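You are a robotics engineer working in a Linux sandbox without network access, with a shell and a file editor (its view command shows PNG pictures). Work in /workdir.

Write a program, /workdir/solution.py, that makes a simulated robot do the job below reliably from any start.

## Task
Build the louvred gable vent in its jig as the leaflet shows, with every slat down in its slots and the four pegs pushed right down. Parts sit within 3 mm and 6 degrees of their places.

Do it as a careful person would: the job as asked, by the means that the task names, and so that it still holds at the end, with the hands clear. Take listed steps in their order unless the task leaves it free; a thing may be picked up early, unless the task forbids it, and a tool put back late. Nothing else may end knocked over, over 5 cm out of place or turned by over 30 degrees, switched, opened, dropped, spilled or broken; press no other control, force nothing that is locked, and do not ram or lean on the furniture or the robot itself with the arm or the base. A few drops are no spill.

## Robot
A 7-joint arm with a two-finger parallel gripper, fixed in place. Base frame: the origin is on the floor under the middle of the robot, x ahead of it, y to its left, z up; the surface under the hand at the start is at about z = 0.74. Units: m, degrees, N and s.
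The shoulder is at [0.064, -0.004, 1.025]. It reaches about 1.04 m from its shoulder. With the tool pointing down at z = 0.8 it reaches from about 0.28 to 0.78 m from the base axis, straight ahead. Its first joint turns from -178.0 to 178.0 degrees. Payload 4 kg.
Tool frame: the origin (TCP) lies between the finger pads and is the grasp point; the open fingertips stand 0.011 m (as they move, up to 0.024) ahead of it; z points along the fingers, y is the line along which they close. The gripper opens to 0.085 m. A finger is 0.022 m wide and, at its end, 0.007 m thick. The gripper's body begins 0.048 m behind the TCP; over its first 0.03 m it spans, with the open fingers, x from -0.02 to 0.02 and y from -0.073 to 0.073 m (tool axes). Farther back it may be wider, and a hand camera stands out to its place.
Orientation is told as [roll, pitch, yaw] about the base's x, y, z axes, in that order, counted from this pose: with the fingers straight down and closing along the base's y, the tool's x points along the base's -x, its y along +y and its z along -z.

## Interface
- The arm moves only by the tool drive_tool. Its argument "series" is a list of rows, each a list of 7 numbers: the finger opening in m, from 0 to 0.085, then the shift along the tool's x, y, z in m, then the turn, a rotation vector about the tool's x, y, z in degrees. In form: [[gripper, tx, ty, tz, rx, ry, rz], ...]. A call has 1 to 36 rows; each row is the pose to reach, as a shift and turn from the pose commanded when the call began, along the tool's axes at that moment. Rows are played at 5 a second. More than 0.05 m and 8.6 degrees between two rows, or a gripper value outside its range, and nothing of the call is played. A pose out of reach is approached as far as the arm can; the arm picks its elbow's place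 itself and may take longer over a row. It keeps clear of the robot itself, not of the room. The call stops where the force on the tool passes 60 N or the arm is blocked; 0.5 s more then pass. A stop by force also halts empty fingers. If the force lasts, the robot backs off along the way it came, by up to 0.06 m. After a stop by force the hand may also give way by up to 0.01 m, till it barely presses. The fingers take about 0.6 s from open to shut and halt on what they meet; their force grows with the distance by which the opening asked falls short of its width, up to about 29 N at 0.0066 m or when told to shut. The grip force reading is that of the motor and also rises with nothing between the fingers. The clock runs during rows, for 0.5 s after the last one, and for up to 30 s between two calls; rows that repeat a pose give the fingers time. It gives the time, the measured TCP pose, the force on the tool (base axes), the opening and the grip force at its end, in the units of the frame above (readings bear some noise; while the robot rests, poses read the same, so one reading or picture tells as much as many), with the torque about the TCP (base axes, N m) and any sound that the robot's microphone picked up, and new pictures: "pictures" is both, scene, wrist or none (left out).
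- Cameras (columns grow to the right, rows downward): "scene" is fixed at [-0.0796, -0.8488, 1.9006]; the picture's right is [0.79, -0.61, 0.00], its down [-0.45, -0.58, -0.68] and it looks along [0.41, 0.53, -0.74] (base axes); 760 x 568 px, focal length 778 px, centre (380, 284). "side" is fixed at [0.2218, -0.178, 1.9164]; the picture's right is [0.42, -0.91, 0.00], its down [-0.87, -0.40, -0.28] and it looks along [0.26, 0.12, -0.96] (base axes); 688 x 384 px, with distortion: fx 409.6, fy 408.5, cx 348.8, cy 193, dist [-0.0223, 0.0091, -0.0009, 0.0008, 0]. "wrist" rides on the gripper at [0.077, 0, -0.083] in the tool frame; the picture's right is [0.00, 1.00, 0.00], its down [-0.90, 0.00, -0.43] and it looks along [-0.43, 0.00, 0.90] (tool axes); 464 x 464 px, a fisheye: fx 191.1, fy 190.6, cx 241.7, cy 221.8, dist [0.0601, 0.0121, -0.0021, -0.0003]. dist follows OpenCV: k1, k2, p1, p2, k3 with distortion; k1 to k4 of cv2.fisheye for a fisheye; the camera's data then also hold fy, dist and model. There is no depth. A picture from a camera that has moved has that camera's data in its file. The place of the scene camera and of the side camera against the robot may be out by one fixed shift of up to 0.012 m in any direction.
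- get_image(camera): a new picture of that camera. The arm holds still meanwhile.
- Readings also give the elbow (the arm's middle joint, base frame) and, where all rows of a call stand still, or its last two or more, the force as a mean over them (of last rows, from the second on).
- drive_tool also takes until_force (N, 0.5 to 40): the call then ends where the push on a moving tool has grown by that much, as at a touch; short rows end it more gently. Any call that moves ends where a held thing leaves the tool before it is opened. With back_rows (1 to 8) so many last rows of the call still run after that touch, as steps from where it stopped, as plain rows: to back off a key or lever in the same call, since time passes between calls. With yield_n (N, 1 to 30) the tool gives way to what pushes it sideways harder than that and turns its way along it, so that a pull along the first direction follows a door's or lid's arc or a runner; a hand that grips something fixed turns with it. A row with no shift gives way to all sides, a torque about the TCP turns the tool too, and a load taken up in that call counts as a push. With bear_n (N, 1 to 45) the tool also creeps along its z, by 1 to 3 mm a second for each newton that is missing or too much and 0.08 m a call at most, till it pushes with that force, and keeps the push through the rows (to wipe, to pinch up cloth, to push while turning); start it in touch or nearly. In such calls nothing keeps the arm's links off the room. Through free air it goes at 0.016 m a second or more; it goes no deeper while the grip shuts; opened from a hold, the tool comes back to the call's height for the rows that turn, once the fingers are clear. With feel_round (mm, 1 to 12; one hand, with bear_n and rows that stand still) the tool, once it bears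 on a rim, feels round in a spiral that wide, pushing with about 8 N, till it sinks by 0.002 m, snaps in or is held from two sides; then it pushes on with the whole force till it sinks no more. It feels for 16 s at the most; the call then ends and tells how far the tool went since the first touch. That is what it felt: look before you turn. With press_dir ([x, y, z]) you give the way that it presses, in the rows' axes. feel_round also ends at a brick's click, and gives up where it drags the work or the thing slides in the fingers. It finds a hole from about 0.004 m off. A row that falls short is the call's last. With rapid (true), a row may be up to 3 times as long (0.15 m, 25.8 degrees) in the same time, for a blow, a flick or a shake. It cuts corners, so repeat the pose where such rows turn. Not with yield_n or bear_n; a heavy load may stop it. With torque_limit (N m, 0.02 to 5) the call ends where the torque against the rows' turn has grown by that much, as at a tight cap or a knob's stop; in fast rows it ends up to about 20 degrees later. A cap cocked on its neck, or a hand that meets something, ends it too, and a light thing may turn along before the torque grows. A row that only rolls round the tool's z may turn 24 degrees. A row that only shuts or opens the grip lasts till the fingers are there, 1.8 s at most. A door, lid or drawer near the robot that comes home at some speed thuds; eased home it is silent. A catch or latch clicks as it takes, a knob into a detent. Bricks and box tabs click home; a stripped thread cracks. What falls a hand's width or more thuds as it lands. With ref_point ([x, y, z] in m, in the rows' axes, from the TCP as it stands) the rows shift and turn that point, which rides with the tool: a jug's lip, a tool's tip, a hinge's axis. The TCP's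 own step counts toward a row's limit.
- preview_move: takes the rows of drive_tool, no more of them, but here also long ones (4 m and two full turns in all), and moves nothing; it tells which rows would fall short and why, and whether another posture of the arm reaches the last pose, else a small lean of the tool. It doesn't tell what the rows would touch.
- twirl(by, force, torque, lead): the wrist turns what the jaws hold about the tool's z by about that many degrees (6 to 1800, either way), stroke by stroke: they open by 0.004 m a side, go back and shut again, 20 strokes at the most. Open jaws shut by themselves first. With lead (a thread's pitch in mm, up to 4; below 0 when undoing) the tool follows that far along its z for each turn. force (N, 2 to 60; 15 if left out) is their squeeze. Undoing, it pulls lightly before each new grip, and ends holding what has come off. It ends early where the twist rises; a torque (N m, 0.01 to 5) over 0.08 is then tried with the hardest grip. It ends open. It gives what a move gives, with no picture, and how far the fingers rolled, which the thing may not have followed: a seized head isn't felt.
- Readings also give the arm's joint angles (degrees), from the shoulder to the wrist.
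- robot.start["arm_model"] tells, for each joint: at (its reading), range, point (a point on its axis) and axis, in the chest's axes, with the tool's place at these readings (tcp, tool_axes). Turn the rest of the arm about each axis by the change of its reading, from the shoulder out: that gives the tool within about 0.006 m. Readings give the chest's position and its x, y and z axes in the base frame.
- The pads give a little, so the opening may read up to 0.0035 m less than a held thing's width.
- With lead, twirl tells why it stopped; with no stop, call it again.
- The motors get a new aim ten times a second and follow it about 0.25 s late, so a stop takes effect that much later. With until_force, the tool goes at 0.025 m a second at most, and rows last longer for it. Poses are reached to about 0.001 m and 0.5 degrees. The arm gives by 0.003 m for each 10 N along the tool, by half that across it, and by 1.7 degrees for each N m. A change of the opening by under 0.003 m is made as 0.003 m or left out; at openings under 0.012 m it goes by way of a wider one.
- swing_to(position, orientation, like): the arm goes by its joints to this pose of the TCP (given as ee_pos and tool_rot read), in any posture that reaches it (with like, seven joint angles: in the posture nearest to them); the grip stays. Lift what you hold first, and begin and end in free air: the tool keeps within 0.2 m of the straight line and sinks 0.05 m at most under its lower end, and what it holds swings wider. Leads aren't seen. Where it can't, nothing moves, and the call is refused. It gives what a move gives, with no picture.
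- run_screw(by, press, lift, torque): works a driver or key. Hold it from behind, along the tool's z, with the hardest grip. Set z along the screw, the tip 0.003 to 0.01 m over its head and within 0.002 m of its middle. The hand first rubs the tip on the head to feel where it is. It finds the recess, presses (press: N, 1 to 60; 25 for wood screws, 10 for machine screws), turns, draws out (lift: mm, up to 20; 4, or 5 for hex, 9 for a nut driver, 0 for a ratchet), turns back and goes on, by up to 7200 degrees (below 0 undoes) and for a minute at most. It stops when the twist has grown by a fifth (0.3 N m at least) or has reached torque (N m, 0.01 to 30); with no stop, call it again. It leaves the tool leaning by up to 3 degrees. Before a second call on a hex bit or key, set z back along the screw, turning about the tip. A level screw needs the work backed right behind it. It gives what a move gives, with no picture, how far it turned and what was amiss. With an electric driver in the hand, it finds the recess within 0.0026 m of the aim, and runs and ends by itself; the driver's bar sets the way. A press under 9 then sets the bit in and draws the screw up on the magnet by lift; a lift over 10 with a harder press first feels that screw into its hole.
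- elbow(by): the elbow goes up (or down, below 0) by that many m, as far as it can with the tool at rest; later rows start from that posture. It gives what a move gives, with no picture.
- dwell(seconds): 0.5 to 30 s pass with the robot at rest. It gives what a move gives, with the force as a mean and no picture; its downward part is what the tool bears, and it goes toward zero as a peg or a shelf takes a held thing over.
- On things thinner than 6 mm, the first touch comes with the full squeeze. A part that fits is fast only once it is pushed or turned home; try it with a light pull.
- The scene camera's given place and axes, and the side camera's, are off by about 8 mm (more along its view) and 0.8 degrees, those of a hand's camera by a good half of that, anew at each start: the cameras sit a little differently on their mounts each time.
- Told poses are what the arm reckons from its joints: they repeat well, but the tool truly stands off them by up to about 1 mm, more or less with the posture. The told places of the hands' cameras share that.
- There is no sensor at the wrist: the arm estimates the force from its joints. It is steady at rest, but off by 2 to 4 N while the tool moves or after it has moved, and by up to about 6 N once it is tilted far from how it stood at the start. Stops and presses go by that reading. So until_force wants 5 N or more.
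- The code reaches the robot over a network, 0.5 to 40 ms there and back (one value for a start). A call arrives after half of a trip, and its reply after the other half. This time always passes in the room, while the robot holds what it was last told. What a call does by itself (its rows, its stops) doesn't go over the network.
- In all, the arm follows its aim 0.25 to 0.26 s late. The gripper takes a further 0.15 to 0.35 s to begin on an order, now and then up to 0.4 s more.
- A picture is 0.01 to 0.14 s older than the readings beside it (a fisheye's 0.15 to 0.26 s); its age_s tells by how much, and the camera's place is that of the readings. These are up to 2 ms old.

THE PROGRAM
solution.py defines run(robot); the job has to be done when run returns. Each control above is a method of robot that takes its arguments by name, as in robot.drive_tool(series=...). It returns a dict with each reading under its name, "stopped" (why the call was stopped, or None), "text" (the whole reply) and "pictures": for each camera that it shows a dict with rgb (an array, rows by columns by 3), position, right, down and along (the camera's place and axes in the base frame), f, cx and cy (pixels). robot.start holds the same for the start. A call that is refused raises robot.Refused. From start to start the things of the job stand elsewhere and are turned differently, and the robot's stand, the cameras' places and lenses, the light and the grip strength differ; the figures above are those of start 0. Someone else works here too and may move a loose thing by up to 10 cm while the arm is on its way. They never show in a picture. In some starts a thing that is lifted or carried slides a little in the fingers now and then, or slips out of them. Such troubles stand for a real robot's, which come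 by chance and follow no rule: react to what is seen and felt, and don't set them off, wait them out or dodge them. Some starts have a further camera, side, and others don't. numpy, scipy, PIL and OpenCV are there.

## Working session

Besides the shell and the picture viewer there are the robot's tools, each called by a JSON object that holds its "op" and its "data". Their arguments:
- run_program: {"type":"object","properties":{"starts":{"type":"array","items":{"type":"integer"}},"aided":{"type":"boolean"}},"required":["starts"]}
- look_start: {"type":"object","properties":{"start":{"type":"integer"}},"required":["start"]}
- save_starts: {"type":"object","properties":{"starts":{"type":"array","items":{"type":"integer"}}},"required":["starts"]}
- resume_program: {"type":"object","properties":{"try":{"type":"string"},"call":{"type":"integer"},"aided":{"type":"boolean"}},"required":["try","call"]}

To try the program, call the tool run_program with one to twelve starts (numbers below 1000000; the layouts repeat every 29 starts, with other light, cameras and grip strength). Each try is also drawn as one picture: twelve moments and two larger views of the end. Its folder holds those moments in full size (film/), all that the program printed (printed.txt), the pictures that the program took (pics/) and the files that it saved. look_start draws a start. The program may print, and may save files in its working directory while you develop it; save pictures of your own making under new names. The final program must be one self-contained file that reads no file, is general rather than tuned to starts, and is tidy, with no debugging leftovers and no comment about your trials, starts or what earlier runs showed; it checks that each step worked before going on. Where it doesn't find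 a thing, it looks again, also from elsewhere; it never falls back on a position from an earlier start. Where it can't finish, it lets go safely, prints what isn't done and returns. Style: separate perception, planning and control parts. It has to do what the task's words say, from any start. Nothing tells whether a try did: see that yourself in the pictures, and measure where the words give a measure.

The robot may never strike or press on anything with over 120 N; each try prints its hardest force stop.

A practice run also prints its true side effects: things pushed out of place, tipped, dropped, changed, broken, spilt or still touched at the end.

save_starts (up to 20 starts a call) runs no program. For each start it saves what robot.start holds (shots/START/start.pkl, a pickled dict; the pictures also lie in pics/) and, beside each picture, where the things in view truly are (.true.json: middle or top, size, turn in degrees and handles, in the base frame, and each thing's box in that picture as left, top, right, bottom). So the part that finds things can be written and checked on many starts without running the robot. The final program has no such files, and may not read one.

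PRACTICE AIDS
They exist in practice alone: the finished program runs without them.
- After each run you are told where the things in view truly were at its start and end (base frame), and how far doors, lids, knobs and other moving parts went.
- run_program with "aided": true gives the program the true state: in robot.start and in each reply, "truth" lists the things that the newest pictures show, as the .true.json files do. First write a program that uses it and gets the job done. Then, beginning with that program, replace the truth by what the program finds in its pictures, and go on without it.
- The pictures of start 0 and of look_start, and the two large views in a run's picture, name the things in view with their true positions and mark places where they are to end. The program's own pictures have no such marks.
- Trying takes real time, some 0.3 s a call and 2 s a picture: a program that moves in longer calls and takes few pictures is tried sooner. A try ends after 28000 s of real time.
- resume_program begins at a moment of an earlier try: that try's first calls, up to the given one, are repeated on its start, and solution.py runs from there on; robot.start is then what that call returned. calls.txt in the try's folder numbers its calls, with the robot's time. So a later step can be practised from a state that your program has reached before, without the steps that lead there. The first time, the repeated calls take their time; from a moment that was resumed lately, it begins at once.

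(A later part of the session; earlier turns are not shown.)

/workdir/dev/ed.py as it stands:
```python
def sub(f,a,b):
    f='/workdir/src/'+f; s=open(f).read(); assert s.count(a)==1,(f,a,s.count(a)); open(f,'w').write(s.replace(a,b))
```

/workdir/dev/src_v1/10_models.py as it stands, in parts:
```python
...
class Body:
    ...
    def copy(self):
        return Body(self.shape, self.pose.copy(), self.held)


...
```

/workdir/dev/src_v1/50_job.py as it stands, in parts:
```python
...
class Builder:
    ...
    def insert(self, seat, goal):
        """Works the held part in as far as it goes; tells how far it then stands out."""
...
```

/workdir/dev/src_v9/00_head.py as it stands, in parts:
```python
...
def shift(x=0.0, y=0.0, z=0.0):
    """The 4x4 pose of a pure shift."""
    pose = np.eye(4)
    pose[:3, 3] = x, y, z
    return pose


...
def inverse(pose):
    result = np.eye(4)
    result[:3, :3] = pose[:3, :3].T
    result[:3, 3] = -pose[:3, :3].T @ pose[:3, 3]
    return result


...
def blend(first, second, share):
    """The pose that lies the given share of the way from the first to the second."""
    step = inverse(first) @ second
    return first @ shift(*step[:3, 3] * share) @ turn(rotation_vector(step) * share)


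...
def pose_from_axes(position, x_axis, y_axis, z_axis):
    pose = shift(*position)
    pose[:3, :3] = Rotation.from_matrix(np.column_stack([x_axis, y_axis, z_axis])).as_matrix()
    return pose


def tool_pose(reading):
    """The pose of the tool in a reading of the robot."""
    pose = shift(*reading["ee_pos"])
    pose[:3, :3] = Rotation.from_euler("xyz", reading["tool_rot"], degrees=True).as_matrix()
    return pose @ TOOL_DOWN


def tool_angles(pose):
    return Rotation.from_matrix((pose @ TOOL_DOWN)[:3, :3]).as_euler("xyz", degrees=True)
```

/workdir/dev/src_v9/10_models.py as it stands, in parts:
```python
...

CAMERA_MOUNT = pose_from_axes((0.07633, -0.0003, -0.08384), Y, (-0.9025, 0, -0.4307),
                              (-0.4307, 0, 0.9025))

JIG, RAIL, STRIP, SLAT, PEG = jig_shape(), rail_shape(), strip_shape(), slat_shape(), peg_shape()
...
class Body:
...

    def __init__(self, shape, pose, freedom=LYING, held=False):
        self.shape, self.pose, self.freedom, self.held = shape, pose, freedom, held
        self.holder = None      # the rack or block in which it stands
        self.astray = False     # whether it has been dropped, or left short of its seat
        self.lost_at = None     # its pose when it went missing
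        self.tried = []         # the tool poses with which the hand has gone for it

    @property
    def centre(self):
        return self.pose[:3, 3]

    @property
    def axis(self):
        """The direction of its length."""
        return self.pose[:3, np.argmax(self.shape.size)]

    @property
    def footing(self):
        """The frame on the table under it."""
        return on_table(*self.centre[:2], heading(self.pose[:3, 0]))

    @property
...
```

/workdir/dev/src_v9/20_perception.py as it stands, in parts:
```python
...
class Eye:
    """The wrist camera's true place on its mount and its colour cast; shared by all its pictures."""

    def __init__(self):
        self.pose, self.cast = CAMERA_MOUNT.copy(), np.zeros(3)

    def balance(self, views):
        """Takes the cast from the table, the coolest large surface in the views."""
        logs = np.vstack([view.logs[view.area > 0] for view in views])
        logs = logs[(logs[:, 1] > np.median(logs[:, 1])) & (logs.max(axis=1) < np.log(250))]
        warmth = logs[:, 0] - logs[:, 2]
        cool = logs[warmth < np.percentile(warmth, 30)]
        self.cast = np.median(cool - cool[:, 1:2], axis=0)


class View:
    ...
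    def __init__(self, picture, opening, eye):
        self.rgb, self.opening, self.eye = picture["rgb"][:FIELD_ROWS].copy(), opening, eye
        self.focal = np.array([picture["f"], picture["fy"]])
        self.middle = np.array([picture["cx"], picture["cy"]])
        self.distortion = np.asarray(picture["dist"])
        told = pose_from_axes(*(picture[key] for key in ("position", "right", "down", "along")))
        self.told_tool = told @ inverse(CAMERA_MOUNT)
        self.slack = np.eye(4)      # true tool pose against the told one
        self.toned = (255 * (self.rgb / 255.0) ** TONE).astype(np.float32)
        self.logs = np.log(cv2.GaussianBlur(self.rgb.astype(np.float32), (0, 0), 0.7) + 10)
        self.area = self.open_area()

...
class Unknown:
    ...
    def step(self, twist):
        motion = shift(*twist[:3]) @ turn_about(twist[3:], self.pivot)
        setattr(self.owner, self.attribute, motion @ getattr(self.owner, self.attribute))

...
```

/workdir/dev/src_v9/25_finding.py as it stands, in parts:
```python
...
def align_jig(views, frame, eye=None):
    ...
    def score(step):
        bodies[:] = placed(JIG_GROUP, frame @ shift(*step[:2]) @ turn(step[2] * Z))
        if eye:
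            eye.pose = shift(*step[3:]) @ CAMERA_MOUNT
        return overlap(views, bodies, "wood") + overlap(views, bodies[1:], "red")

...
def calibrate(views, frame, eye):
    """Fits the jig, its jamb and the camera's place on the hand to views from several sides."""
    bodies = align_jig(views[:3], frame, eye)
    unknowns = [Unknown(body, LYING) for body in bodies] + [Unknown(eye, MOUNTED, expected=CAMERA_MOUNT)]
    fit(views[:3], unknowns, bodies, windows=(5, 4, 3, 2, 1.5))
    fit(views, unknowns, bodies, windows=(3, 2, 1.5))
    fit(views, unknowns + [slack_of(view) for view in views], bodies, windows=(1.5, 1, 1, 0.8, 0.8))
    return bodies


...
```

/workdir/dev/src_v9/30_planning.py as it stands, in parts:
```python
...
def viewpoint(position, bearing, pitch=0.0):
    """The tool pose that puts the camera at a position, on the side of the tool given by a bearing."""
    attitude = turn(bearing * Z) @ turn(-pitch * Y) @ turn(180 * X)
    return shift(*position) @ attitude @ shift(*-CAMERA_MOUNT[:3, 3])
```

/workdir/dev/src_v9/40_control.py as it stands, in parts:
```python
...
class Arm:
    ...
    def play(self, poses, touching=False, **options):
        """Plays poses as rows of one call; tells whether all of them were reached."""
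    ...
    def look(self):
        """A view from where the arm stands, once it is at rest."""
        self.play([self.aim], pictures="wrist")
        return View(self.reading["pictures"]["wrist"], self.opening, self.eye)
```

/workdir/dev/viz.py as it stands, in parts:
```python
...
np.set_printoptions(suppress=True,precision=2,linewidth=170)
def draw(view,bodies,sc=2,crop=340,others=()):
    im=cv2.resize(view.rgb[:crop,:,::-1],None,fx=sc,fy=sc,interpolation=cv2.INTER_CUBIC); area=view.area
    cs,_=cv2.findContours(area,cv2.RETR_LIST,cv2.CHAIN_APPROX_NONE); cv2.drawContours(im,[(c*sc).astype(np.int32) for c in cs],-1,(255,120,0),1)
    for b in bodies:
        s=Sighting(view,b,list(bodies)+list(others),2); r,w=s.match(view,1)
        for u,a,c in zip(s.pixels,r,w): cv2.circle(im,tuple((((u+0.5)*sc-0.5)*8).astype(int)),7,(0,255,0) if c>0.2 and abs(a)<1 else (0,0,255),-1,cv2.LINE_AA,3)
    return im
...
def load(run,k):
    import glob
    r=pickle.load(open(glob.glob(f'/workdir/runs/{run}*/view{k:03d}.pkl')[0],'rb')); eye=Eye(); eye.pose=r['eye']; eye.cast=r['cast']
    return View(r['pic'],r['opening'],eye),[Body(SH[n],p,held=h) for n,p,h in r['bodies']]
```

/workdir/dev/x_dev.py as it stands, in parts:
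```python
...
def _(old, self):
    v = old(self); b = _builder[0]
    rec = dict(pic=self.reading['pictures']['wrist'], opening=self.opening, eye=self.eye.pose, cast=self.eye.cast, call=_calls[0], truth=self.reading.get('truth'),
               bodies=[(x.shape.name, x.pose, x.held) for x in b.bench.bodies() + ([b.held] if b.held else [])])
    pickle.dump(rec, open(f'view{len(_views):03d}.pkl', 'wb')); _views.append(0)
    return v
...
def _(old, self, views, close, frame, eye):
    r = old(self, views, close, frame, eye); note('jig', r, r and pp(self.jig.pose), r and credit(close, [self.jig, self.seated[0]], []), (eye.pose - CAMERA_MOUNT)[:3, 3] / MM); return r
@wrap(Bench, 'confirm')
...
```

```bash
cd /workdir/dev; cat > e.py <<'E'
from ed import sub
sub('10_models.py','''CAMERA_MOUNT = pose_from_axes((0.07633, -0.0003, -0.08384), Y, (-0.9025, 0, -0.4307),
                              (-0.4307, 0, 0.9025))
''','''CAMERA_PLACE = np.array([0.077, 0, -0.083])      # about where the wrist camera rides, in the tool frame
''')
sub('00_head.py','''def tool_angles(pose):''','''def camera_pose(picture):
    """The pose that is told for the camera of a picture."""
    return pose_from_axes(*(picture[key] for key in ("position", "right", "down", "along")))


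def tool_angles(pose):''')
sub('20_perception.py','''    """The wrist camera's true place on its mount and its colour cast; shared by all its pictures."""

    def __init__(self):
        self.pose, self.cast = CAMERA_MOUNT.copy(), np.zeros(3)
''','''    """The wrist camera's told and true pose in the tool frame, and its colour cast; shared by all its pictures."""

    def __init__(self):
        self.told, self.pose, self.cast, self.readings = np.eye(4), np.eye(4), np.zeros(3), 0

    def take_in(self, reading):
        """Takes a noisy reading into the mean of the told pose; the true pose moves along with it."""
        self.readings += 1
        told = inverse(tool_pose(reading)) @ camera_pose(reading["pictures"]["wrist"])
        mean = blend(self.told, told, 1 / self.readings)
        self.told, self.pose = mean, mean @ inverse(self.told) @ self.pose
''')
sub('20_perception.py','''        told = pose_from_axes(*(picture[key] for key in ("position", "right", "down", "along")))
        self.told_tool = told @ inverse(CAMERA_MOUNT)
''','''        self.told_camera = camera_pose(picture)
''')
sub('20_perception.py','''    @property
    def tool(self):
''','''    @property
    def told_tool(self):
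        return self.told_camera @ inverse(self.eye.told)

    @property
    def tool(self):
''')
sub('25_finding.py','eye.pose = shift(*step[3:]) @ CAMERA_MOUNT','eye.pose = shift(*step[3:]) @ eye.told')
sub('25_finding.py','expected=CAMERA_MOUNT','expected=eye.told')
sub('30_planning.py','shift(*-CAMERA_MOUNT[:3, 3])','shift(*-CAMERA_PLACE)')
sub('40_control.py','''        self.play([self.aim], pictures="wrist")
''','''        self.play([self.aim], pictures="wrist")
        self.eye.take_in(self.reading)
''')
E
python3 e.py
sed -i 's/(eye.pose - CAMERA_MOUNT)\[:3, 3\] \/ MM)/pv(inverse(eye.told) @ eye.pose), eye.told[:3, 3] \/ MM)/; s/eye=self.eye.pose, cast/eye=self.eye.pose, told=self.eye.told, cast/' x_dev.py
python3 - <<'E'
s=open('/workdir/dev/viz.py').read()
s=s.replace("def draw(","CAMERA_MOUNT = pose_from_axes((0.07633, -0.0003, -0.08384), Y, (-0.9025, 0, -0.4307), (-0.4307, 0, 0.9025))\n_Eye=Eye\ndef Eye():\n    e=_Eye(); e.told=CAMERA_MOUNT.copy(); e.pose=CAMERA_MOUNT.copy(); return e\ndef draw(",1).replace("eye.cast=r['cast']","eye.cast=r['cast']; eye.told=r.get('told',CAMERA_MOUNT)")
open('/workdir/dev/viz.py','w').write(s)
E
python3 build.py x_dev; awk 'length>120' sol.py; python3 - <<'E'
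import sys; sys.path.insert(0,'/workdir/dev')
from sol import *
import pickle
e=Eye()
for k in (505,505,16,0,1): e.take_in(pickle.load(open(f'/workdir/shots/{k}/start.pkl','rb'))); print(np.round(e.told,4).tolist(), np.abs(e.pose-e.told).max())
E
```

```text
[[0.0014, -0.9026, -0.4305, 0.0739], [1.0, 0.0018, -0.0004, -0.0003], [0.0011, -0.4305, 0.9026, -0.0788], [0.0, 0.0, 0.0, 1.0]] 0.0
[[0.0014, -0.9026, -0.4305, 0.0739], [1.0, 0.0018, -0.0004, -0.0003], [0.0011, -0.4305, 0.9026, -0.0788], [0.0, 0.0, 0.0, 1.0]] 1.1102230246251565e-16
[[0.0014, -0.9028, -0.4301, 0.0745], [1.0, 0.0018, -0.0006, -0.0003], [0.0013, -0.4301, 0.9028, -0.0802], [0.0, 0.0, 0.0, 1.0]] 2.220446049250313e-16
[[0.0009, -0.9029, -0.4299, 0.075], [1.0, 0.0013, -0.0007, -0.0002], [0.0012, -0.4299, 0.9029, -0.0811], [0.0, 0.0, 0.0, 1.0]] 4.440892098500626e-16
[[0.0005, -0.9028, -0.4302, 0.0753], [1.0, 0.0009, -0.0008, -0.0003], [0.0011, -0.4302, 0.9028, -0.0817], [0.0, 0.0, 0.0, 1.0]] 6.661338147750939e-16
```

{"op": "run_program", "data": {"starts": [505,7020,16,7012,7001,7002,7003,7004,7005,7006,812346,812347]}}

```text
start 505: the program ran to its end; ended at 932 s after 391 calls; force stops 0; side effects: none; picture: runs/029_start505/film.png
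truly, at the start (base frame, m): front jamb middle [0.381, 0.169, 0.765], turned -36.0 degrees; louvre slat middle [0.231, 0.626, 0.776], turned -49.0 degrees; louvre slat middle [0.255, 0.598, 0.776], turned -49.0 degrees; louvre slat middle [0.278, 0.571, 0.776], turned -49.0 degrees; louvre slat middle [0.302, 0.544, 0.776], turned -49.0 degrees; louvre slat middle [0.326, 0.517, 0.776], turned -49.0 degrees; louvre slat middle [0.349, 0.49, 0.776], turned -49.0 degrees; notched rail middle [0.699, 0.179, 0.765], turned 37.0 degrees; notched rail middle [0.688, 0.088, 0.765], turned 45.0 degrees; cover strip middle [0.793, -0.068, 0.747], turned -148.0 degrees; cover strip middle [0.756, 0.064, 0.747], turned 50.0 degrees; tall peg middle [0.21, 0.457, 0.79], turned -69.0 degrees; tall peg middle [0.223, 0.423, 0.79], turned -69.0 degrees; tall peg middle [0.236, 0.39, 0.79], turned -69.0 degrees; tall peg middle [0.249, 0.356, 0.79], turned -69.0 degrees; narrow peg block middle [0.23, 0.406, 0.756], turned -69.0 degrees
truly, at the end (base frame, m): front jamb middle [0.451, 0.268, 0.777], turned -45.0 degrees; louvre slat middle [0.436, 0.393, 0.777], turned -45.0 degrees; louvre slat middle [0.463, 0.366, 0.777], turned -45.0 degrees; louvre slat middle [0.49, 0.339, 0.777], turned -45.0 degrees; louvre slat middle [0.516, 0.312, 0.777], turned -45.0 degrees; louvre slat middle [0.544, 0.285, 0.777], turned -45.0 degrees; louvre slat middle [0.57, 0.258, 0.777], turned -45.0 degrees; notched rail middle [0.407, 0.421, 0.777], turned 45.0 degrees; notched rail middle [0.605, 0.223, 0.777], turned 45.0 degrees; cover strip middle [0.452, 0.268, 0.81], turned -45.0 degrees; cover strip middle [0.56, 0.377, 0.81], turned 135.0 degrees; tall peg middle [0.353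, 0.367, 0.795], turned 136.0 degrees; tall peg middle [0.551, 0.168, 0.795], turned 136.0 degrees; tall peg middle [0.461, 0.476, 0.795], turned -180.0 degrees; tall peg middle [0.659, 0.278, 0.794], turned 134.0 degrees; narrow peg block middle [0.229, 0.406, 0.756], turned -69.0 degrees
Trouble with peg 2: it slipped out of the fingers.

start 7020: the program ran to its end; ended at 902 s after 374 calls; force stops 0; side effects: none; picture: runs/029_start7020/film.png
truly, at the start (base frame, m): front jamb middle [0.224, 0.293, 0.765], turned -42.0 degrees; louvre slat middle [0.102, 0.684, 0.776], turned -20.0 degrees; louvre slat middle [0.135, 0.672, 0.776], turned -20.0 degrees; louvre slat middle [0.169, 0.659, 0.776], turned -20.0 degrees; louvre slat middle [0.203, 0.647, 0.776], turned -20.0 degrees; louvre slat middle [0.237, 0.634, 0.776], turned -20.0 degrees; louvre slat middle [0.27, 0.622, 0.776], turned -20.0 degrees; notched rail middle [0.638, 0.226, 0.765], turned 71.0 degrees; notched rail middle [0.444, 0.2, 0.765], turned -50.0 degrees; cover strip middle [0.671, 0.064, 0.747], turned 53.0 degrees; cover strip middle [0.815, 0.037, 0.747], turned 41.0 degrees; tall peg middle [0.053, 0.572, 0.79], turned -64.0 degrees; tall peg middle [0.069, 0.54, 0.79], turned -64.0 degrees; tall peg middle [0.085, 0.508, 0.79], turned -64.0 degrees; tall peg middle [0.101, 0.475, 0.79], turned -64.0 degrees; back jamb middle [0.489, 0.447, 0.777], turned -45.0 degrees
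truly, at the end (base frame, m): front jamb middle [0.38, 0.339, 0.777], turned -45.0 degrees; louvre slat middle [0.499, 0.329, 0.777], turned -45.0 degrees; louvre slat middle [0.473, 0.356, 0.777], turned -45.0 degrees; louvre slat middle [0.446, 0.383, 0.777], turned -45.0 degrees; louvre slat middle [0.418, 0.409, 0.777], turned -45.0 degrees; louvre slat middle [0.392, 0.437, 0.777], turned -45.0 degrees; louvre slat middle [0.365, 0.463, 0.777], turned -45.0 degrees; notched rail middle [0.534, 0.295, 0.777], turned -135.0 degrees; notched rail middle [0.336, 0.492, 0.777], turned -135.0 degrees; cover strip middle [0.489, 0.447, 0.81], turned 135.0 degrees; cover strip middle [0.38, 0.339, 0.81], turned 135.0 degrees; tall peg middle [0.588, 0.349, 0.794], turned -55.0 degrees; tall peg middle [0.39, 0.546, 0.795], turned -60.0 degrees; tall peg middle [0.479, 0.24, 0.795], turned -54.0 degrees; tall peg middle [0.281, 0.438, 0.795], turned -59.0 degrees; back jamb middle [0.489, 0.448, 0.777], turned -45.0 degrees

start 16: the program ran to its end; ended at 1005 s after 413 calls; force stops 0; side effects: none; picture: runs/029_start16/film.png
truly, at the start (base frame, m): front jamb middle [0.326, -0.026, 0.765], turned 94.0 degrees; louvre slat middle [0.618, 0.452, 0.776], turned -94.0 degrees; louvre slat middle [0.616, 0.416, 0.776], turned -94.0 degrees; louvre slat middle [0.614, 0.38, 0.776], turned -94.0 degrees; louvre slat middle [0.611, 0.344, 0.776], turned -94.0 degrees; louvre slat middle [0.609, 0.308, 0.776], turned -94.0 degrees; louvre slat middle [0.607, 0.272, 0.776], turned -94.0 degrees; notched rail middle [0.506, -0.222, 0.765], turned 8.0 degrees; notched rail middle [0.476, -0.29, 0.765], turned 1.0 degrees; cover strip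 middle [0.532, -0.352, 0.747], turned 0.0 degrees; cover strip middle [0.469, -0.458, 0.747], turned 178.0 degrees; tall peg middle [0.417, 0.378, 0.79], turned -89.0 degrees; tall peg middle [0.418, 0.342, 0.79], turned -89.0 degrees; tall peg middle [0.418, 0.306, 0.79], turned -89.0 degrees; tall peg middle [0.419, 0.27, 0.79], turned -89.0 degrees; narrow peg block middle [0.418, 0.324, 0.756], turned -89.0 degrees
truly, at the end (base frame, m): front jamb middle [0.458, 0.02, 0.777], turned -90.0 degrees; louvre slat middle [0.536, 0.081, 0.777], turned -90.0 degrees; louvre slat middle [0.537, 0.119, 0.777], turned 90.0 degrees; louvre slat middle [0.536, 0.043, 0.777], turned -90.0 degrees; louvre slat middle [0.536, 0.005, 0.777], turned -90.0 degrees; louvre slat middle [0.536, -0.033, 0.777], turned -90.0 degrees; louvre slat middle [0.536, -0.071, 0.777], turned -90.0 degrees; notched rail middle [0.536, 0.16, 0.777], turned 0.0 degrees; notched rail middle [0.536, -0.12, 0.777], turned 0.0 degrees; cover strip middle [0.612, 0.02, 0.81], turned 90.0 degrees; cover strip middle [0.459, 0.02, 0.81], turned -90.0 degrees; tall peg middle [0.459, 0.16, 0.795], turned 81.0 degrees; tall peg middle [0.458, -0.12, 0.794], turned 74.0 degrees; tall peg middle [0.613, 0.16, 0.795], turned 91.0 degrees; tall peg middle [0.612, -0.12, 0.795], turned 78.0 degrees; narrow peg block middle [0.418, 0.324, 0.756], turned -89.0 degrees
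Trouble with cover strip 2: it slipped out of the fingers.

start 7012: the program ran to its end; ended at 877 s after 368 calls; force stops 0; side effects: none; picture: runs/029_start7012/film.png
truly, at the start (base frame, m): front jamb middle [0.225, 0.372, 0.765], turned 133.0 degrees; louvre slat middle [0.283, 0.658, 0.776], turned -67.0 degrees; louvre slat middle [0.297, 0.625, 0.776], turned -67.0 degrees; louvre slat middle [0.311, 0.592, 0.776], turned -67.0 degrees; louvre slat middle [0.325, 0.559, 0.776], turned -67.0 degrees; louvre slat middle [0.338, 0.526, 0.776], turned -67.0 degrees; louvre slat middle [0.352, 0.492, 0.776], turned -67.0 degrees; notched rail middle [0.485, 0.175, 0.765], turned -56.0 degrees; notched rail middle [0.733, 0.193, 0.765], turned 23.0 degrees; cover strip middle [0.762, 0.079, 0.747], turned 44.0 degrees; cover strip middle [0.823, -0.005, 0.747], turned -141.0 degrees; tall peg middle [0.19, 0.505, 0.79], turned -52.0 degrees; tall peg middle [0.213, 0.476, 0.79], turned -52.0 degrees; tall peg middle [0.235, 0.448, 0.79], turned -52.0 degrees; tall peg middle [0.257, 0.42, 0.79], turned -52.0 degrees; narrow peg block middle [0.224, 0.462, 0.756], turned -52.0 degrees
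truly, at the end (base frame, m): front jamb middle [0.486, 0.303, 0.777], turned -45.0 degrees; louvre slat middle [0.605, 0.293, 0.777], turned -45.0 degrees; louvre slat middle [0.578, 0.32, 0.777], turned -45.0 degrees; louvre slat middle [0.552, 0.347, 0.777], turned -45.0 degrees; louvre slat middle [0.525, 0.374, 0.777], turned -45.0 degrees; louvre slat middle [0.498, 0.401, 0.777], turned -45.0 degrees; louvre slat middle [0.471, 0.428, 0.777], turned -45.0 degrees; notched rail middle [0.442, 0.457, 0.777], turned -135.0 degrees; notched rail middle [0.64, 0.259, 0.777], turned 45.0 degrees; cover strip middle [0.595, 0.412, 0.81], turned 135.0 degrees; cover strip middle [0.487, 0.303, 0.81], turned -45.0 degrees; tall peg middle [0.694, 0.313, 0.795], turned 32.0 degrees; tall peg middle [0.497, 0.511, 0.795], turned -41.0 degrees; tall peg middle [0.586, 0.204, 0.795], turned -40.0 degrees; tall peg middle [0.388, 0.402, 0.795], turned -42.0 degrees; narrow peg block middle [0.224, 0.462, 0.756], turned -52.0 degrees

start 7001: the program ran to its end; ended at 1082 s after 455 calls; force stops 0; side effects: none; picture: runs/029_start7001/film.png
truly, at the start (base frame, m): front jamb middle [0.381, 0.17, 0.765], turned -36.0 degrees; louvre slat middle [0.231, 0.626, 0.776], turned -49.0 degrees; louvre slat middle [0.255, 0.599, 0.776], turned -49.0 degrees; louvre slat middle [0.278, 0.571, 0.776], turned -49.0 degrees; louvre slat middle [0.302, 0.544, 0.776], turned -49.0 degrees; louvre slat middle [0.325, 0.517, 0.776], turned -49.0 degrees; louvre slat middle [0.349, 0.49, 0.776], turned -49.0 degrees; notched rail middle [0.699, 0.179, 0.765], turned 37.0 degrees; notched rail middle [0.688, 0.088, 0.765], turned 45.0 degrees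; cover strip middle [0.793, -0.068, 0.747], turned -148.0 degrees; cover strip middle [0.756, 0.064, 0.747], turned 50.0 degrees; tall peg middle [0.21, 0.457, 0.79], turned -69.0 degrees; tall peg middle [0.223, 0.423, 0.79], turned -69.0 degrees; tall peg middle [0.236, 0.39, 0.79], turned -69.0 degrees; tall peg middle [0.249, 0.356, 0.79], turned -69.0 degrees; back jamb middle [0.56, 0.376, 0.777], turned -45.0 degrees
truly, at the end (base frame, m): front jamb middle [0.451, 0.268, 0.777], turned -45.0 degrees; louvre slat middle [0.569, 0.258, 0.777], turned -45.0 degrees; louvre slat middle [0.543, 0.285, 0.777], turned -45.0 degrees; louvre slat middle [0.516, 0.312, 0.777], turned -45.0 degrees; louvre slat middle [0.49, 0.339, 0.777], turned -45.0 degrees; louvre slat middle [0.463, 0.366, 0.777], turned -45.0 degrees; louvre slat middle [0.436, 0.393, 0.777], turned -45.0 degrees; notched rail middle [0.699, 0.179, 0.765], turned 37.0 degrees; notched rail middle [0.604, 0.223, 0.777], turned 45.0 degrees; cover strip middle [0.793, -0.068, 0.747], turned -148.0 degrees; cover strip middle [0.756, 0.064, 0.747], turned 50.0 degrees; tall peg middle [0.21, 0.457, 0.79], turned -69.0 degrees; tall peg middle [0.223, 0.423, 0.79], turned -69.0 degrees; tall peg middle [0.236, 0.39, 0.79], turned -69.0 degrees; tall peg middle [0.249, 0.356, 0.79], turned -69.0 degrees
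Not done: rail 2 and all steps after it, because no part can be brought there.

start 7002: the program ran to its end; ended at 1232 s after 476 calls; force stops 0; side effects: none; picture: runs/029_start7002/film.png
truly, at the start (base frame, m): front jamb middle [0.378, -0.052, 0.765], turned -99.0 degrees; louvre slat middle [0.677, 0.424, 0.776], turned -118.0 degrees; louvre slat middle [0.66, 0.392, 0.776], turned -118.0 degrees; louvre slat middle [0.644, 0.36, 0.776], turned -118.0 degrees; louvre slat middle [0.627, 0.328, 0.776], turned -118.0 degrees; louvre slat middle [0.61, 0.296, 0.776], turned -118.0 degrees; louvre slat middle [0.593, 0.265, 0.776], turned -118.0 degrees; notched rail middle [0.547, -0.25, 0.765], turned -15.0 degrees; notched rail middle [0.502, -0.327, 0.765], turned 6.0 degrees; cover strip middle [0.459, -0.398, 0.747], turned -1.0 degrees; cover strip middle [0.482, -0.501, 0.747], turned 1.0 degrees; tall peg middle [0.426, 0.319, 0.79], turned -116.0 degrees; tall peg middle [0.41, 0.287, 0.79], turned -116.0 degrees; tall peg middle [0.395, 0.254, 0.79], turned -116.0 degrees; tall peg middle [0.379, 0.222, 0.79], turned -116.0 degrees; back jamb middle [0.612, -0.03, 0.777], turned -90.0 degrees
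truly, at the end (base frame, m): front jamb middle [0.457, -0.03, 0.777], turned -90.0 degrees; louvre slat middle [0.536, -0.085, 0.799], turned -76.0 degrees; louvre slat middle [0.546, -0.107, 0.784], turned -22.0 degrees; louvre slat middle [0.536, 0.069, 0.778], turned 90.0 degrees; louvre slat middle [0.536, 0.031, 0.778], turned 90.0 degrees; louvre slat middle [0.536, -0.007, 0.778], turned 90.0 degrees; louvre slat middle [0.536, -0.045, 0.778], turned 90.0 degrees; notched rail middle [0.547, -0.25, 0.765], turned -15.0 degrees; notched rail middle [0.502, -0.327, 0.765], turned 6.0 degrees; cover strip middle [0.459, -0.398, 0.747], turned -1.0 degrees; cover strip middle [0.482, -0.501, 0.747], turned 1.0 degrees; tall peg middle [0.426, 0.319, 0.79], turned -116.0 degrees; tall peg middle [0.41, 0.287, 0.79], turned -116.0 degrees; tall peg middle [0.395, 0.254, 0.79], turned -116.0 degrees; tall peg middle [0.379, 0.222, 0.79], turned -116.0 degrees; back jamb middle [0.612, -0.03, 0.777], turned -90.0 degrees
Trouble with slat 1: it is not where it was.
Trouble with slat 2: it is not where it was.
Trouble with slat 5: it doesn't sit in its place.
Trouble with slat 5: it doesn't sit in its place.
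Trouble with slat 5: the fingers missed it.
Trouble with slat 5: the fingers missed it.
Trouble with slat 5: the fingers missed it.
Trouble with slat 5: the fingers missed it.
Trouble with slat 5: the fingers missed it.
Trouble with slat 5: the fingers missed it.
Trouble with slat 5: the fingers missed it.
Trouble with slat 5: the fingers missed it.
Trouble with slat 5: the fingers missed it.
Trouble with slat 5: the fingers missed it.
Not done: slat 5 and all steps after it, because the fingers missed it.

start 7003: the program ran to its end; ended at 924 s after 386 calls; force stops 0; side effects: none; picture: runs/029_start7003/film.png
truly, at the start (base frame, m): front jamb middle [0.448, 0.2, 0.765], turned -44.0 degrees; louvre slat middle [0.174, 0.764, 0.776], turned -66.0 degrees; louvre slat middle [0.189, 0.732, 0.776], turned -66.0 degrees; louvre slat middle [0.203, 0.699, 0.776], turned -66.0 degrees; louvre slat middle [0.218, 0.666, 0.776], turned -66.0 degrees; louvre slat middle [0.233, 0.633, 0.776], turned -66.0 degrees; louvre slat middle [0.248, 0.6, 0.776], turned -66.0 degrees; notched rail middle [0.557, 0.27, 0.765], turned 17.0 degrees; notched rail middle [0.685, 0.214, 0.765], turned 54.0 degrees; cover strip middle [0.847, 0.2, 0.747], turned -134.0 degrees; cover strip middle [0.695, 0.125, 0.747], turned 45.0 degrees; tall peg middle [0.122, 0.566, 0.79], turned -64.0 degrees; tall peg middle [0.137, 0.534, 0.79], turned -64.0 degrees; tall peg middle [0.153, 0.501, 0.79], turned -64.0 degrees; tall peg middle [0.169, 0.469, 0.79], turned -64.0 degrees; narrow peg block middle [0.145, 0.517, 0.756], turned -64.0 degrees
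truly, at the end (base frame, m): front jamb middle [0.38, 0.409, 0.777], turned -45.0 degrees; louvre slat middle [0.5, 0.4, 0.777], turned -45.0 degrees; louvre slat middle [0.473, 0.427, 0.777], turned -45.0 degrees; louvre slat middle [0.446, 0.454, 0.777], turned -45.0 degrees; louvre slat middle [0.365, 0.534, 0.777], turned 135.0 degrees; louvre slat middle [0.392, 0.507, 0.777], turned 135.0 degrees; louvre slat middle [0.418, 0.479, 0.777], turned 135.0 degrees; notched rail middle [0.336, 0.563, 0.777], turned 45.0 degrees; notched rail middle [0.534, 0.365, 0.777], turned 45.0 degrees; cover strip middle [0.38, 0.411, 0.81], turned -45.0 degrees; cover strip middle [0.49, 0.519, 0.81], turned 135.0 degrees; tall peg middle [0.281, 0.509, 0.795], turned 136.0 degrees; tall peg middle [0.48, 0.311, 0.795], turned 123.0 degrees; tall peg middle [0.39, 0.617, 0.795], turned -156.0 degrees; tall peg middle [0.588, 0.419, 0.795], turned 123.0 degrees; narrow peg block middle [0.145, 0.518, 0.756], turned -64.0 degrees
Trouble with slat 2: it is not where it was.

start 7004: the program ran to its end; ended at 889 s after 375 calls; force stops 0; side effects: none; picture: runs/029_start7004/film.png
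truly, at the start (base frame, m): front jamb middle [0.321, -0.27, 0.765], turned -83.0 degrees; louvre slat middle [0.508, 0.233, 0.776], turned -66.0 degrees; louvre slat middle [0.523, 0.201, 0.776], turned -66.0 degrees; louvre slat middle [0.538, 0.168, 0.776], turned -66.0 degrees; louvre slat middle [0.552, 0.135, 0.776], turned -66.0 degrees; louvre slat middle [0.567, 0.102, 0.776], turned -66.0 degrees; louvre slat middle [0.582, 0.069, 0.776], turned -66.0 degrees; notched rail middle [0.524, -0.406, 0.765], turned 169.0 degrees; notched rail middle [0.604, -0.486, 0.765], turned -9.0 degrees; cover strip middle [0.508, -0.711, 0.747], turned -9.0 degrees; cover strip middle [0.448, -0.567, 0.747], turned -2.0 degrees; tall peg middle [0.335, 0.095, 0.79], turned -78.0 degrees; tall peg middle [0.343, 0.06, 0.79], turned -78.0 degrees; tall peg middle [0.35, 0.024, 0.79], turned -78.0 degrees; tall peg middle [0.358, -0.011, 0.79], turned -78.0 degrees; narrow peg block middle [0.347, 0.042, 0.756], turned -78.0 degrees
truly, at the end (base frame, m): front jamb middle [0.458, -0.18, 0.777], turned -90.0 degrees; louvre slat middle [0.535, -0.271, 0.777], turned -90.0 degrees; louvre slat middle [0.535, -0.233, 0.777], turned -90.0 degrees; louvre slat middle [0.536, -0.195, 0.777], turned -90.0 degrees; louvre slat middle [0.535, -0.157, 0.777], turned -90.0 degrees; louvre slat middle [0.535, -0.119, 0.777], turned -90.0 degrees; louvre slat middle [0.535, -0.081, 0.777], turned -90.0 degrees; notched rail middle [0.536, -0.321, 0.777], turned -180.0 degrees; notched rail middle [0.536, -0.041, 0.777], turned 0.0 degrees; cover strip middle [0.458, -0.181, 0.81], turned 90.0 degrees; cover strip middle [0.613, -0.181, 0.81], turned 90.0 degrees; tall peg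 middle [0.458, -0.04, 0.794], turned 96.0 degrees; tall peg middle [0.458, -0.321, 0.794], turned 94.0 degrees; tall peg middle [0.612, -0.041, 0.795], turned 87.0 degrees; tall peg middle [0.612, -0.321, 0.795], turned 97.0 degrees; narrow peg block middle [0.347, 0.042, 0.756], turned -78.0 degrees

start 7005: the program ran to its end; ended at 915 s after 388 calls; force stops 0; side effects: none; picture: runs/029_start7005/film.png
truly, at the start (base frame, m): front jamb middle [0.326, -0.026, 0.765], turned 94.0 degrees; louvre slat middle [0.618, 0.452, 0.776], turned -94.0 degrees; louvre slat middle [0.616, 0.416, 0.776], turned -94.0 degrees; louvre slat middle [0.613, 0.381, 0.776], turned -94.0 degrees; louvre slat middle [0.611, 0.345, 0.776], turned -94.0 degrees; louvre slat middle [0.609, 0.309, 0.776], turned -94.0 degrees; louvre slat middle [0.607, 0.273, 0.776], turned -94.0 degrees; notched rail middle [0.506, -0.222, 0.765], turned 8.0 degrees; notched rail middle [0.476, -0.29, 0.765], turned 1.0 degrees; cover strip middle [0.532, -0.352, 0.747], turned 0.0 degrees; cover strip middle [0.47, -0.457, 0.747], turned 178.0 degrees; tall peg middle [0.417, 0.379, 0.79], turned -89.0 degrees; tall peg middle [0.417, 0.343, 0.79], turned -89.0 degrees; tall peg middle [0.418, 0.307, 0.79], turned -89.0 degrees; tall peg middle [0.419, 0.271, 0.79], turned -89.0 degrees; back jamb middle [0.612, 0.02, 0.777], turned -90.0 degrees
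truly, at the end (base frame, m): front jamb middle [0.458, 0.02, 0.777], turned -90.0 degrees; louvre slat middle [0.536, 0.081, 0.777], turned -90.0 degrees; louvre slat middle [0.536, 0.119, 0.777], turned 90.0 degrees; louvre slat middle [0.536, 0.043, 0.777], turned -90.0 degrees; louvre slat middle [0.536, 0.005, 0.777], turned -90.0 degrees; louvre slat middle [0.536, -0.033, 0.777], turned -90.0 degrees; louvre slat middle [0.536, -0.071, 0.777], turned -90.0 degrees; notched rail middle [0.536, 0.161, 0.777], turned 0.0 degrees; notched rail middle [0.536, -0.12, 0.777], turned 0.0 degrees; cover strip middle [0.612, 0.021, 0.81], turned 90.0 degrees; cover strip middle [0.459, 0.021, 0.81], turned -90.0 degrees; tall peg middle [0.612, -0.12, 0.795], turned -93.0 degrees; tall peg middle [0.613, 0.161, 0.795], turned -104.0 degrees; tall peg middle [0.459, -0.119, 0.795], turned -99.0 degrees; tall peg middle [0.458, 0.161, 0.795], turned -94.0 degrees; narrow peg block middle [0.419, 0.325, 0.756], turned -89.0 degrees
Trouble with slat 1: it is not where it was.

start 7006: the program ran to its end; ended at 872 s after 372 calls; force stops 0; side effects: none; picture: runs/029_start7006/film.png
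truly, at the start (base frame, m): front jamb middle [0.427, 0.273, 0.765], turned -38.0 degrees; louvre slat middle [0.251, 0.696, 0.776], turned -46.0 degrees; louvre slat middle [0.276, 0.67, 0.776], turned -46.0 degrees; louvre slat middle [0.301, 0.644, 0.776], turned -46.0 degrees; louvre slat middle [0.326, 0.618, 0.776], turned -46.0 degrees; louvre slat middle [0.351, 0.592, 0.776], turned -46.0 degrees; louvre slat middle [0.376, 0.567, 0.776], turned -46.0 degrees; notched rail middle [0.679, 0.241, 0.765], turned 50.0 degrees; notched rail middle [0.712, 0.184, 0.765], turned 42.0 degrees; cover strip middle [0.734, 0.13, 0.747], turned 45.0 degrees; cover strip middle [0.853, 0.055, 0.747], turned 42.0 degrees; tall peg middle [0.15, 0.533, 0.79], turned -37.0 degrees; tall peg middle [0.179, 0.511, 0.79], turned -37.0 degrees; tall peg middle [0.208, 0.49, 0.79], turned -37.0 degrees; tall peg middle [0.236, 0.468, 0.79], turned -37.0 degrees
truly, at the end (base frame, m): front jamb middle [0.452, 0.338, 0.777], turned -45.0 degrees; louvre slat middle [0.57, 0.328, 0.777], turned -45.0 degrees; louvre slat middle [0.544, 0.356, 0.777], turned -45.0 degrees; louvre slat middle [0.517, 0.383, 0.777], turned -45.0 degrees; louvre slat middle [0.49, 0.41, 0.777], turned -45.0 degrees; louvre slat middle [0.463, 0.436, 0.777], turned -45.0 degrees; louvre slat middle [0.437, 0.463, 0.777], turned -45.0 degrees; notched rail middle [0.407, 0.492, 0.777], turned 45.0 degrees; notched rail middle [0.605, 0.294, 0.777], turned 45.0 degrees; cover strip middle [0.561, 0.447, 0.81], turned 135.0 degrees; cover strip middle [0.452, 0.338, 0.81], turned 135.0 degrees; tall peg middle [0.659, 0.349, 0.794], turned -16.0 degrees; tall peg middle [0.461, 0.546, 0.794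], turned -46.0 degrees; tall peg middle [0.551, 0.239, 0.795], turned -46.0 degrees; tall peg middle [0.353, 0.437, 0.795], turned -46.0 degrees; narrow peg block middle [0.193, 0.501, 0.756], turned -37.0 degrees

start 812346: the program ran to its end; ended at 928 s after 389 calls; force stops 0; side effects: none; picture: runs/029_start812346/film.png
truly, at the start (base frame, m): front jamb middle [0.341, -0.159, 0.765], turned -84.0 degrees; louvre slat middle [0.499, 0.333, 0.776], turned -57.0 degrees; louvre slat middle [0.519, 0.303, 0.776], turned -57.0 degrees; louvre slat middle [0.538, 0.273, 0.776], turned -57.0 degrees; louvre slat middle [0.558, 0.242, 0.776], turned -57.0 degrees; louvre slat middle [0.577, 0.212, 0.776], turned -57.0 degrees; louvre slat middle [0.597, 0.182, 0.776], turned -57.0 degrees; notched rail middle [0.634, -0.34, 0.765], turned 18.0 degrees; notched rail middle [0.416, -0.261, 0.765], turned 95.0 degrees; cover strip middle [0.476, -0.421, 0.747], turned 0.0 degrees; cover strip middle [0.491, -0.585, 0.747], turned -43.0 degrees; tall peg middle [0.411, 0.178, 0.79], turned -95.0 degrees; tall peg middle [0.408, 0.142, 0.79], turned -95.0 degrees; tall peg middle [0.404, 0.106, 0.79], turned -95.0 degrees; tall peg middle [0.401, 0.07, 0.79], turned -95.0 degrees; back jamb middle [0.612, -0.08, 0.777], turned -90.0 degrees
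truly, at the end (base frame, m): front jamb middle [0.458, -0.08, 0.777], turned -90.0 degrees; louvre slat middle [0.535, -0.171, 0.777], turned -90.0 degrees; louvre slat middle [0.536, -0.133, 0.777], turned -90.0 degrees; louvre slat middle [0.536, -0.095, 0.777], turned -90.0 degrees; louvre slat middle [0.536, -0.057, 0.777], turned -90.0 degrees; louvre slat middle [0.536, -0.019, 0.777], turned -90.0 degrees; louvre slat middle [0.537, 0.019, 0.777], turned -90.0 degrees; notched rail middle [0.536, -0.22, 0.777], turned 0.0 degrees; notched rail middle [0.536, 0.061, 0.777], turned 180.0 degrees; cover strip middle [0.459, -0.079, 0.81], turned 90.0 degrees; cover strip middle [0.613, -0.08, 0.81], turned 90.0 degrees; tall peg middle [0.459, 0.061, 0.795], turned 86.0 degrees; tall peg middle [0.459, -0.219, 0.795], turned 82.0 degrees; tall peg middle [0.613, 0.06, 0.795], turned 84.0 degrees; tall peg middle [0.613, -0.22, 0.795], turned 86.0 degrees; narrow peg block middle [0.406, 0.124, 0.756], turned -95.0 degrees
Trouble with cover strip 1: it is not where it was.

start 812347: the program ran to its end; ended at 1049 s after 431 calls; force stops 0; side effects: none; picture: runs/029_start812347/film.png
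truly, at the start (base frame, m): front jamb middle [0.398, 0.21, 0.765], turned -33.0 degrees; louvre slat middle [0.251, 0.632, 0.776], turned -46.0 degrees; louvre slat middle [0.276, 0.606, 0.776], turned -46.0 degrees; louvre slat middle [0.301, 0.58, 0.776], turned -46.0 degrees; louvre slat middle [0.326, 0.554, 0.776], turned -46.0 degrees; louvre slat middle [0.351, 0.528, 0.776], turned -46.0 degrees; louvre slat middle [0.375, 0.501, 0.776], turned -46.0 degrees; notched rail middle [0.56, 0.092, 0.765], turned 45.0 degrees; notched rail middle [0.675, 0.11, 0.765], turned 61.0 degrees; cover strip middle [0.699, 0.01, 0.747], turned 41.0 degrees; cover strip middle [0.85, -0.012, 0.747], turned 31.0 degrees; tall peg middle [0.152, 0.542, 0.79], turned -46.0 degrees; tall peg middle [0.177, 0.516, 0.79], turned -46.0 degrees; tall peg middle [0.202, 0.49, 0.79], turned -46.0 degrees; tall peg middle [0.227, 0.464, 0.79], turned -46.0 degrees; back jamb middle [0.56, 0.376, 0.777], turned -45.0 degrees
truly, at the end (base frame, m): front jamb middle [0.451, 0.268, 0.777], turned -45.0 degrees; louvre slat middle [0.436, 0.393, 0.777], turned -45.0 degrees; louvre slat middle [0.463, 0.366, 0.777], turned -45.0 degrees; louvre slat middle [0.489, 0.339, 0.777], turned -45.0 degrees; louvre slat middle [0.517, 0.312, 0.777], turned -45.0 degrees; louvre slat middle [0.543, 0.285, 0.777], turned -45.0 degrees; louvre slat middle [0.57, 0.259, 0.777], turned -45.0 degrees; notched rail middle [0.605, 0.224, 0.777], turned 45.0 degrees; notched rail middle [0.407, 0.422, 0.777], turned 45.0 degrees; cover strip middle [0.56, 0.377, 0.81], turned 135.0 degrees; cover strip middle [0.452, 0.268, 0.81], turned 135.0 degrees; tall peg middle [0.352, 0.367, 0.795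], turned 133.0 degrees; tall peg middle [0.551, 0.169, 0.795], turned 120.0 degrees; tall peg middle [0.461, 0.476, 0.795], turned 115.0 degrees; tall peg middle [0.659, 0.278, 0.795], turned 134.0 degrees; back jamb middle [0.56, 0.377, 0.777], turned -45.0 degrees
Trouble with front jamb: it slipped out of the fingers.
Trouble with front jamb: it slipped out of the fingers.
```

```bash
cd /workdir/runs; sed -n 1,14p 029_start7001/notes.txt | cut -c1-200; grep -n "rail 1" 029_start7001/notes.txt | cut -c1-200; tail -22 029_start7001/notes.txt | cut -c1-200
```

```text
c17 v7 jig True [505.7 321.7 740.0 h-44.99 t0.01] 0.881 [3.3 -1.6 2.8 | 0.21 -0.07 0.10] [ 76.34  -0.34 -83.81]
c31 v14   find_group front jamb 1 0.917 [380.6 169.2 765.1 h-35.85 t0.00]
c31 v14   find_group slat rack 7 0.682 [289.9 557.8 752.9 h40.87 t0.00]
c31 v14   find_group peg block 5 0.703 [229.6 406.1 755.9 h111.46 t0.00]
c31 v14   find_group cover strip 1 0.89 [755.9 64.2 747.5 h49.55 t0.00]
c31 v14   find_group rail 1 0.719 [687.9 87.6 765.0 h-135.17 t0.00]
c31 v14   find_group cover strip 1 0.869 [793.2 -68.1 747.4 h32.41 t0.00]
c31 v14   find_group rail 1 0.253 [901.2 -258.7 765.0 h-126.36 t0.00]
c45 v21   find_group rail 1 0.354 [1170.9 -348.0 765.0 h-115.81 t0.00]
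c45 v21 front jamb front jamb [380.6 169.2 765.1 h-35.85 t0.00] cost 0.033 hold [-8.0 0.0 20.8 | 177.27 -0.00 31.26] 0.044 0
c47 v22   confirm front jamb 1 0.943 [-0.4 0.1 -0.0 | -0.00 0.00 0.01]
c50 v23   confirm front jamb 2 0.955 [0.1 0.0 0.0 | 0.00 -0.00 0.02]
c54 v24   held 0.0239 [-0.7 -0.2 0.0 | 0.10 0.16 -0.09]
c56 v25   aim 0.938 [0.0 -0.1 -0.3 | 0.09 -0.15 0.05] bite 29.6
6:c31 v14   find_group rail 1 0.719 [687.9 87.6 765.0 h-135.17 t0.00]
8:c31 v14   find_group rail 1 0.253 [901.2 -258.7 765.0 h-126.36 t0.00]
9:c45 v21   find_group rail 1 0.354 [1170.9 -348.0 765.0 h-115.81 t0.00]
68:c203 v58 rail 1 rail [687.9 87.6 765.0 h-135.17 t0.00] cost 2.15 hold [-4.0 0.0 33.9 | 179.32 -0.00 15.69] 0.044 0
69:c206 v59   confirm rail 1 0.974 [0.4 0.0 -0.0 | 0.00 -0.00 -0.08]
85:c246 v73   find_group rail 1 0.237 [711.2 79.7 765.0 h58.97 t0.00]
86:c260 v80   find_group rail 1 0.427 [1120.5 -386.7 765.0 h55.59 t0.00]
87:c274 v87   find_group rail 1 0.374 [1169.9 -346.2 765.0 h-119.53 t0.00]
89:c282 v91   find_group rail 1 0.26 [723.0 94.9 765.0 h56.20 t0.00]
90:c296 v98   find_group rail 1 0.442 [1127.1 -378.8 765.0 h-122.87 t0.00]
91:c310 v105   find_group rail 1 0.38 [1167.7 -346.4 765.0 h-119.44 t0.00]
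93:c318 v109   find_group rail 1 0.253 [711.0 75.4 765.0 h56.25 t0.00]
94:c332 v116   find_group rail 1 0.354 [1117.7 -392.9 765.0 h-121.57 t0.00]
95:c346 v123   find_group rail 1 0.351 [1168.1 -348.6 765.0 h-117.93 t0.00]
97:c354 v127   find_group rail 1 0.239 [728.5 117.9 765.0 h-117.40 t0.00]
98:c368 v134   find_group rail 1 0.402 [1116.5 -389.7 765.0 h58.48 t0.00]
99:c382 v141   find_group rail 1 0.368 [1169.2 -345.6 765.0 h-117.45 t0.00]
101:c390 v145   find_group rail 1 0.27 [711.0 78.1 765.0 h-126.59 t0.00]
102:c404 v152   find_group rail 1 0.422 [1125.5 -379.1 765.0 h57.50 t0.00]
103:c418 v159   find_group rail 1 0.364 [1148.7 -399.2 765.0 h-166.77 t0.00]
105:c426 v163   find_group rail 1 0.243 [714.1 84.1 765.0 h53.74 t0.00]
106:c440 v170   find_group rail 1 0.424 [1126.8 -377.5 765.0 h-122.71 t0.00]
107:c454 v177   find_group rail 1 0.383 [1169.8 -345.3 765.0 h-117.76 t0.00]
c332 v116   find_group rail 1 0.354 [1117.7 -392.9 765.0 h-121.57 t0.00]
c346 v123   find_group rail 1 0.351 [1168.1 -348.6 765.0 h-117.93 t0.00]
c346 v123   interim move 4.06e-05
c354 v127   find_group rail 1 0.239 [728.5 117.9 765.0 h-117.40 t0.00]
c368 v134   find_group rail 1 0.402 [1116.5 -389.7 765.0 h58.48 t0.00]
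c382 v141   find_group rail 1 0.368 [1169.2 -345.6 765.0 h-117.45 t0.00]
c382 v141   interim move 3.36e-05
c390 v145   find_group rail 1 0.27 [711.0 78.1 765.0 h-126.59 t0.00]
c404 v152   find_group rail 1 0.422 [1125.5 -379.1 765.0 h57.50 t0.00]
c418 v159   find_group rail 1 0.364 [1148.7 -399.2 765.0 h-166.77 t0.00]
c418 v159   interim move 2.76e-05
c426 v163   find_group rail 1 0.243 [714.1 84.1 765.0 h53.74 t0.00]
c440 v170   find_group rail 1 0.424 [1126.8 -377.5 765.0 h-122.71 t0.00]
c454 v177   find_group rail 1 0.383 [1169.8 -345.3 765.0 h-117.76 t0.00]
c454 v177   interim move 2
c454 v177   interim move 2
c454 v177   interim move 1.96
c454 v177   interim move 1.97
c454 v177   interim move 1.98
c454 v177   interim move 1.97
c454 v177 TROUBLE no part can be brought there | None
c455 v177 end 1.08e+03 156 MB 281
```

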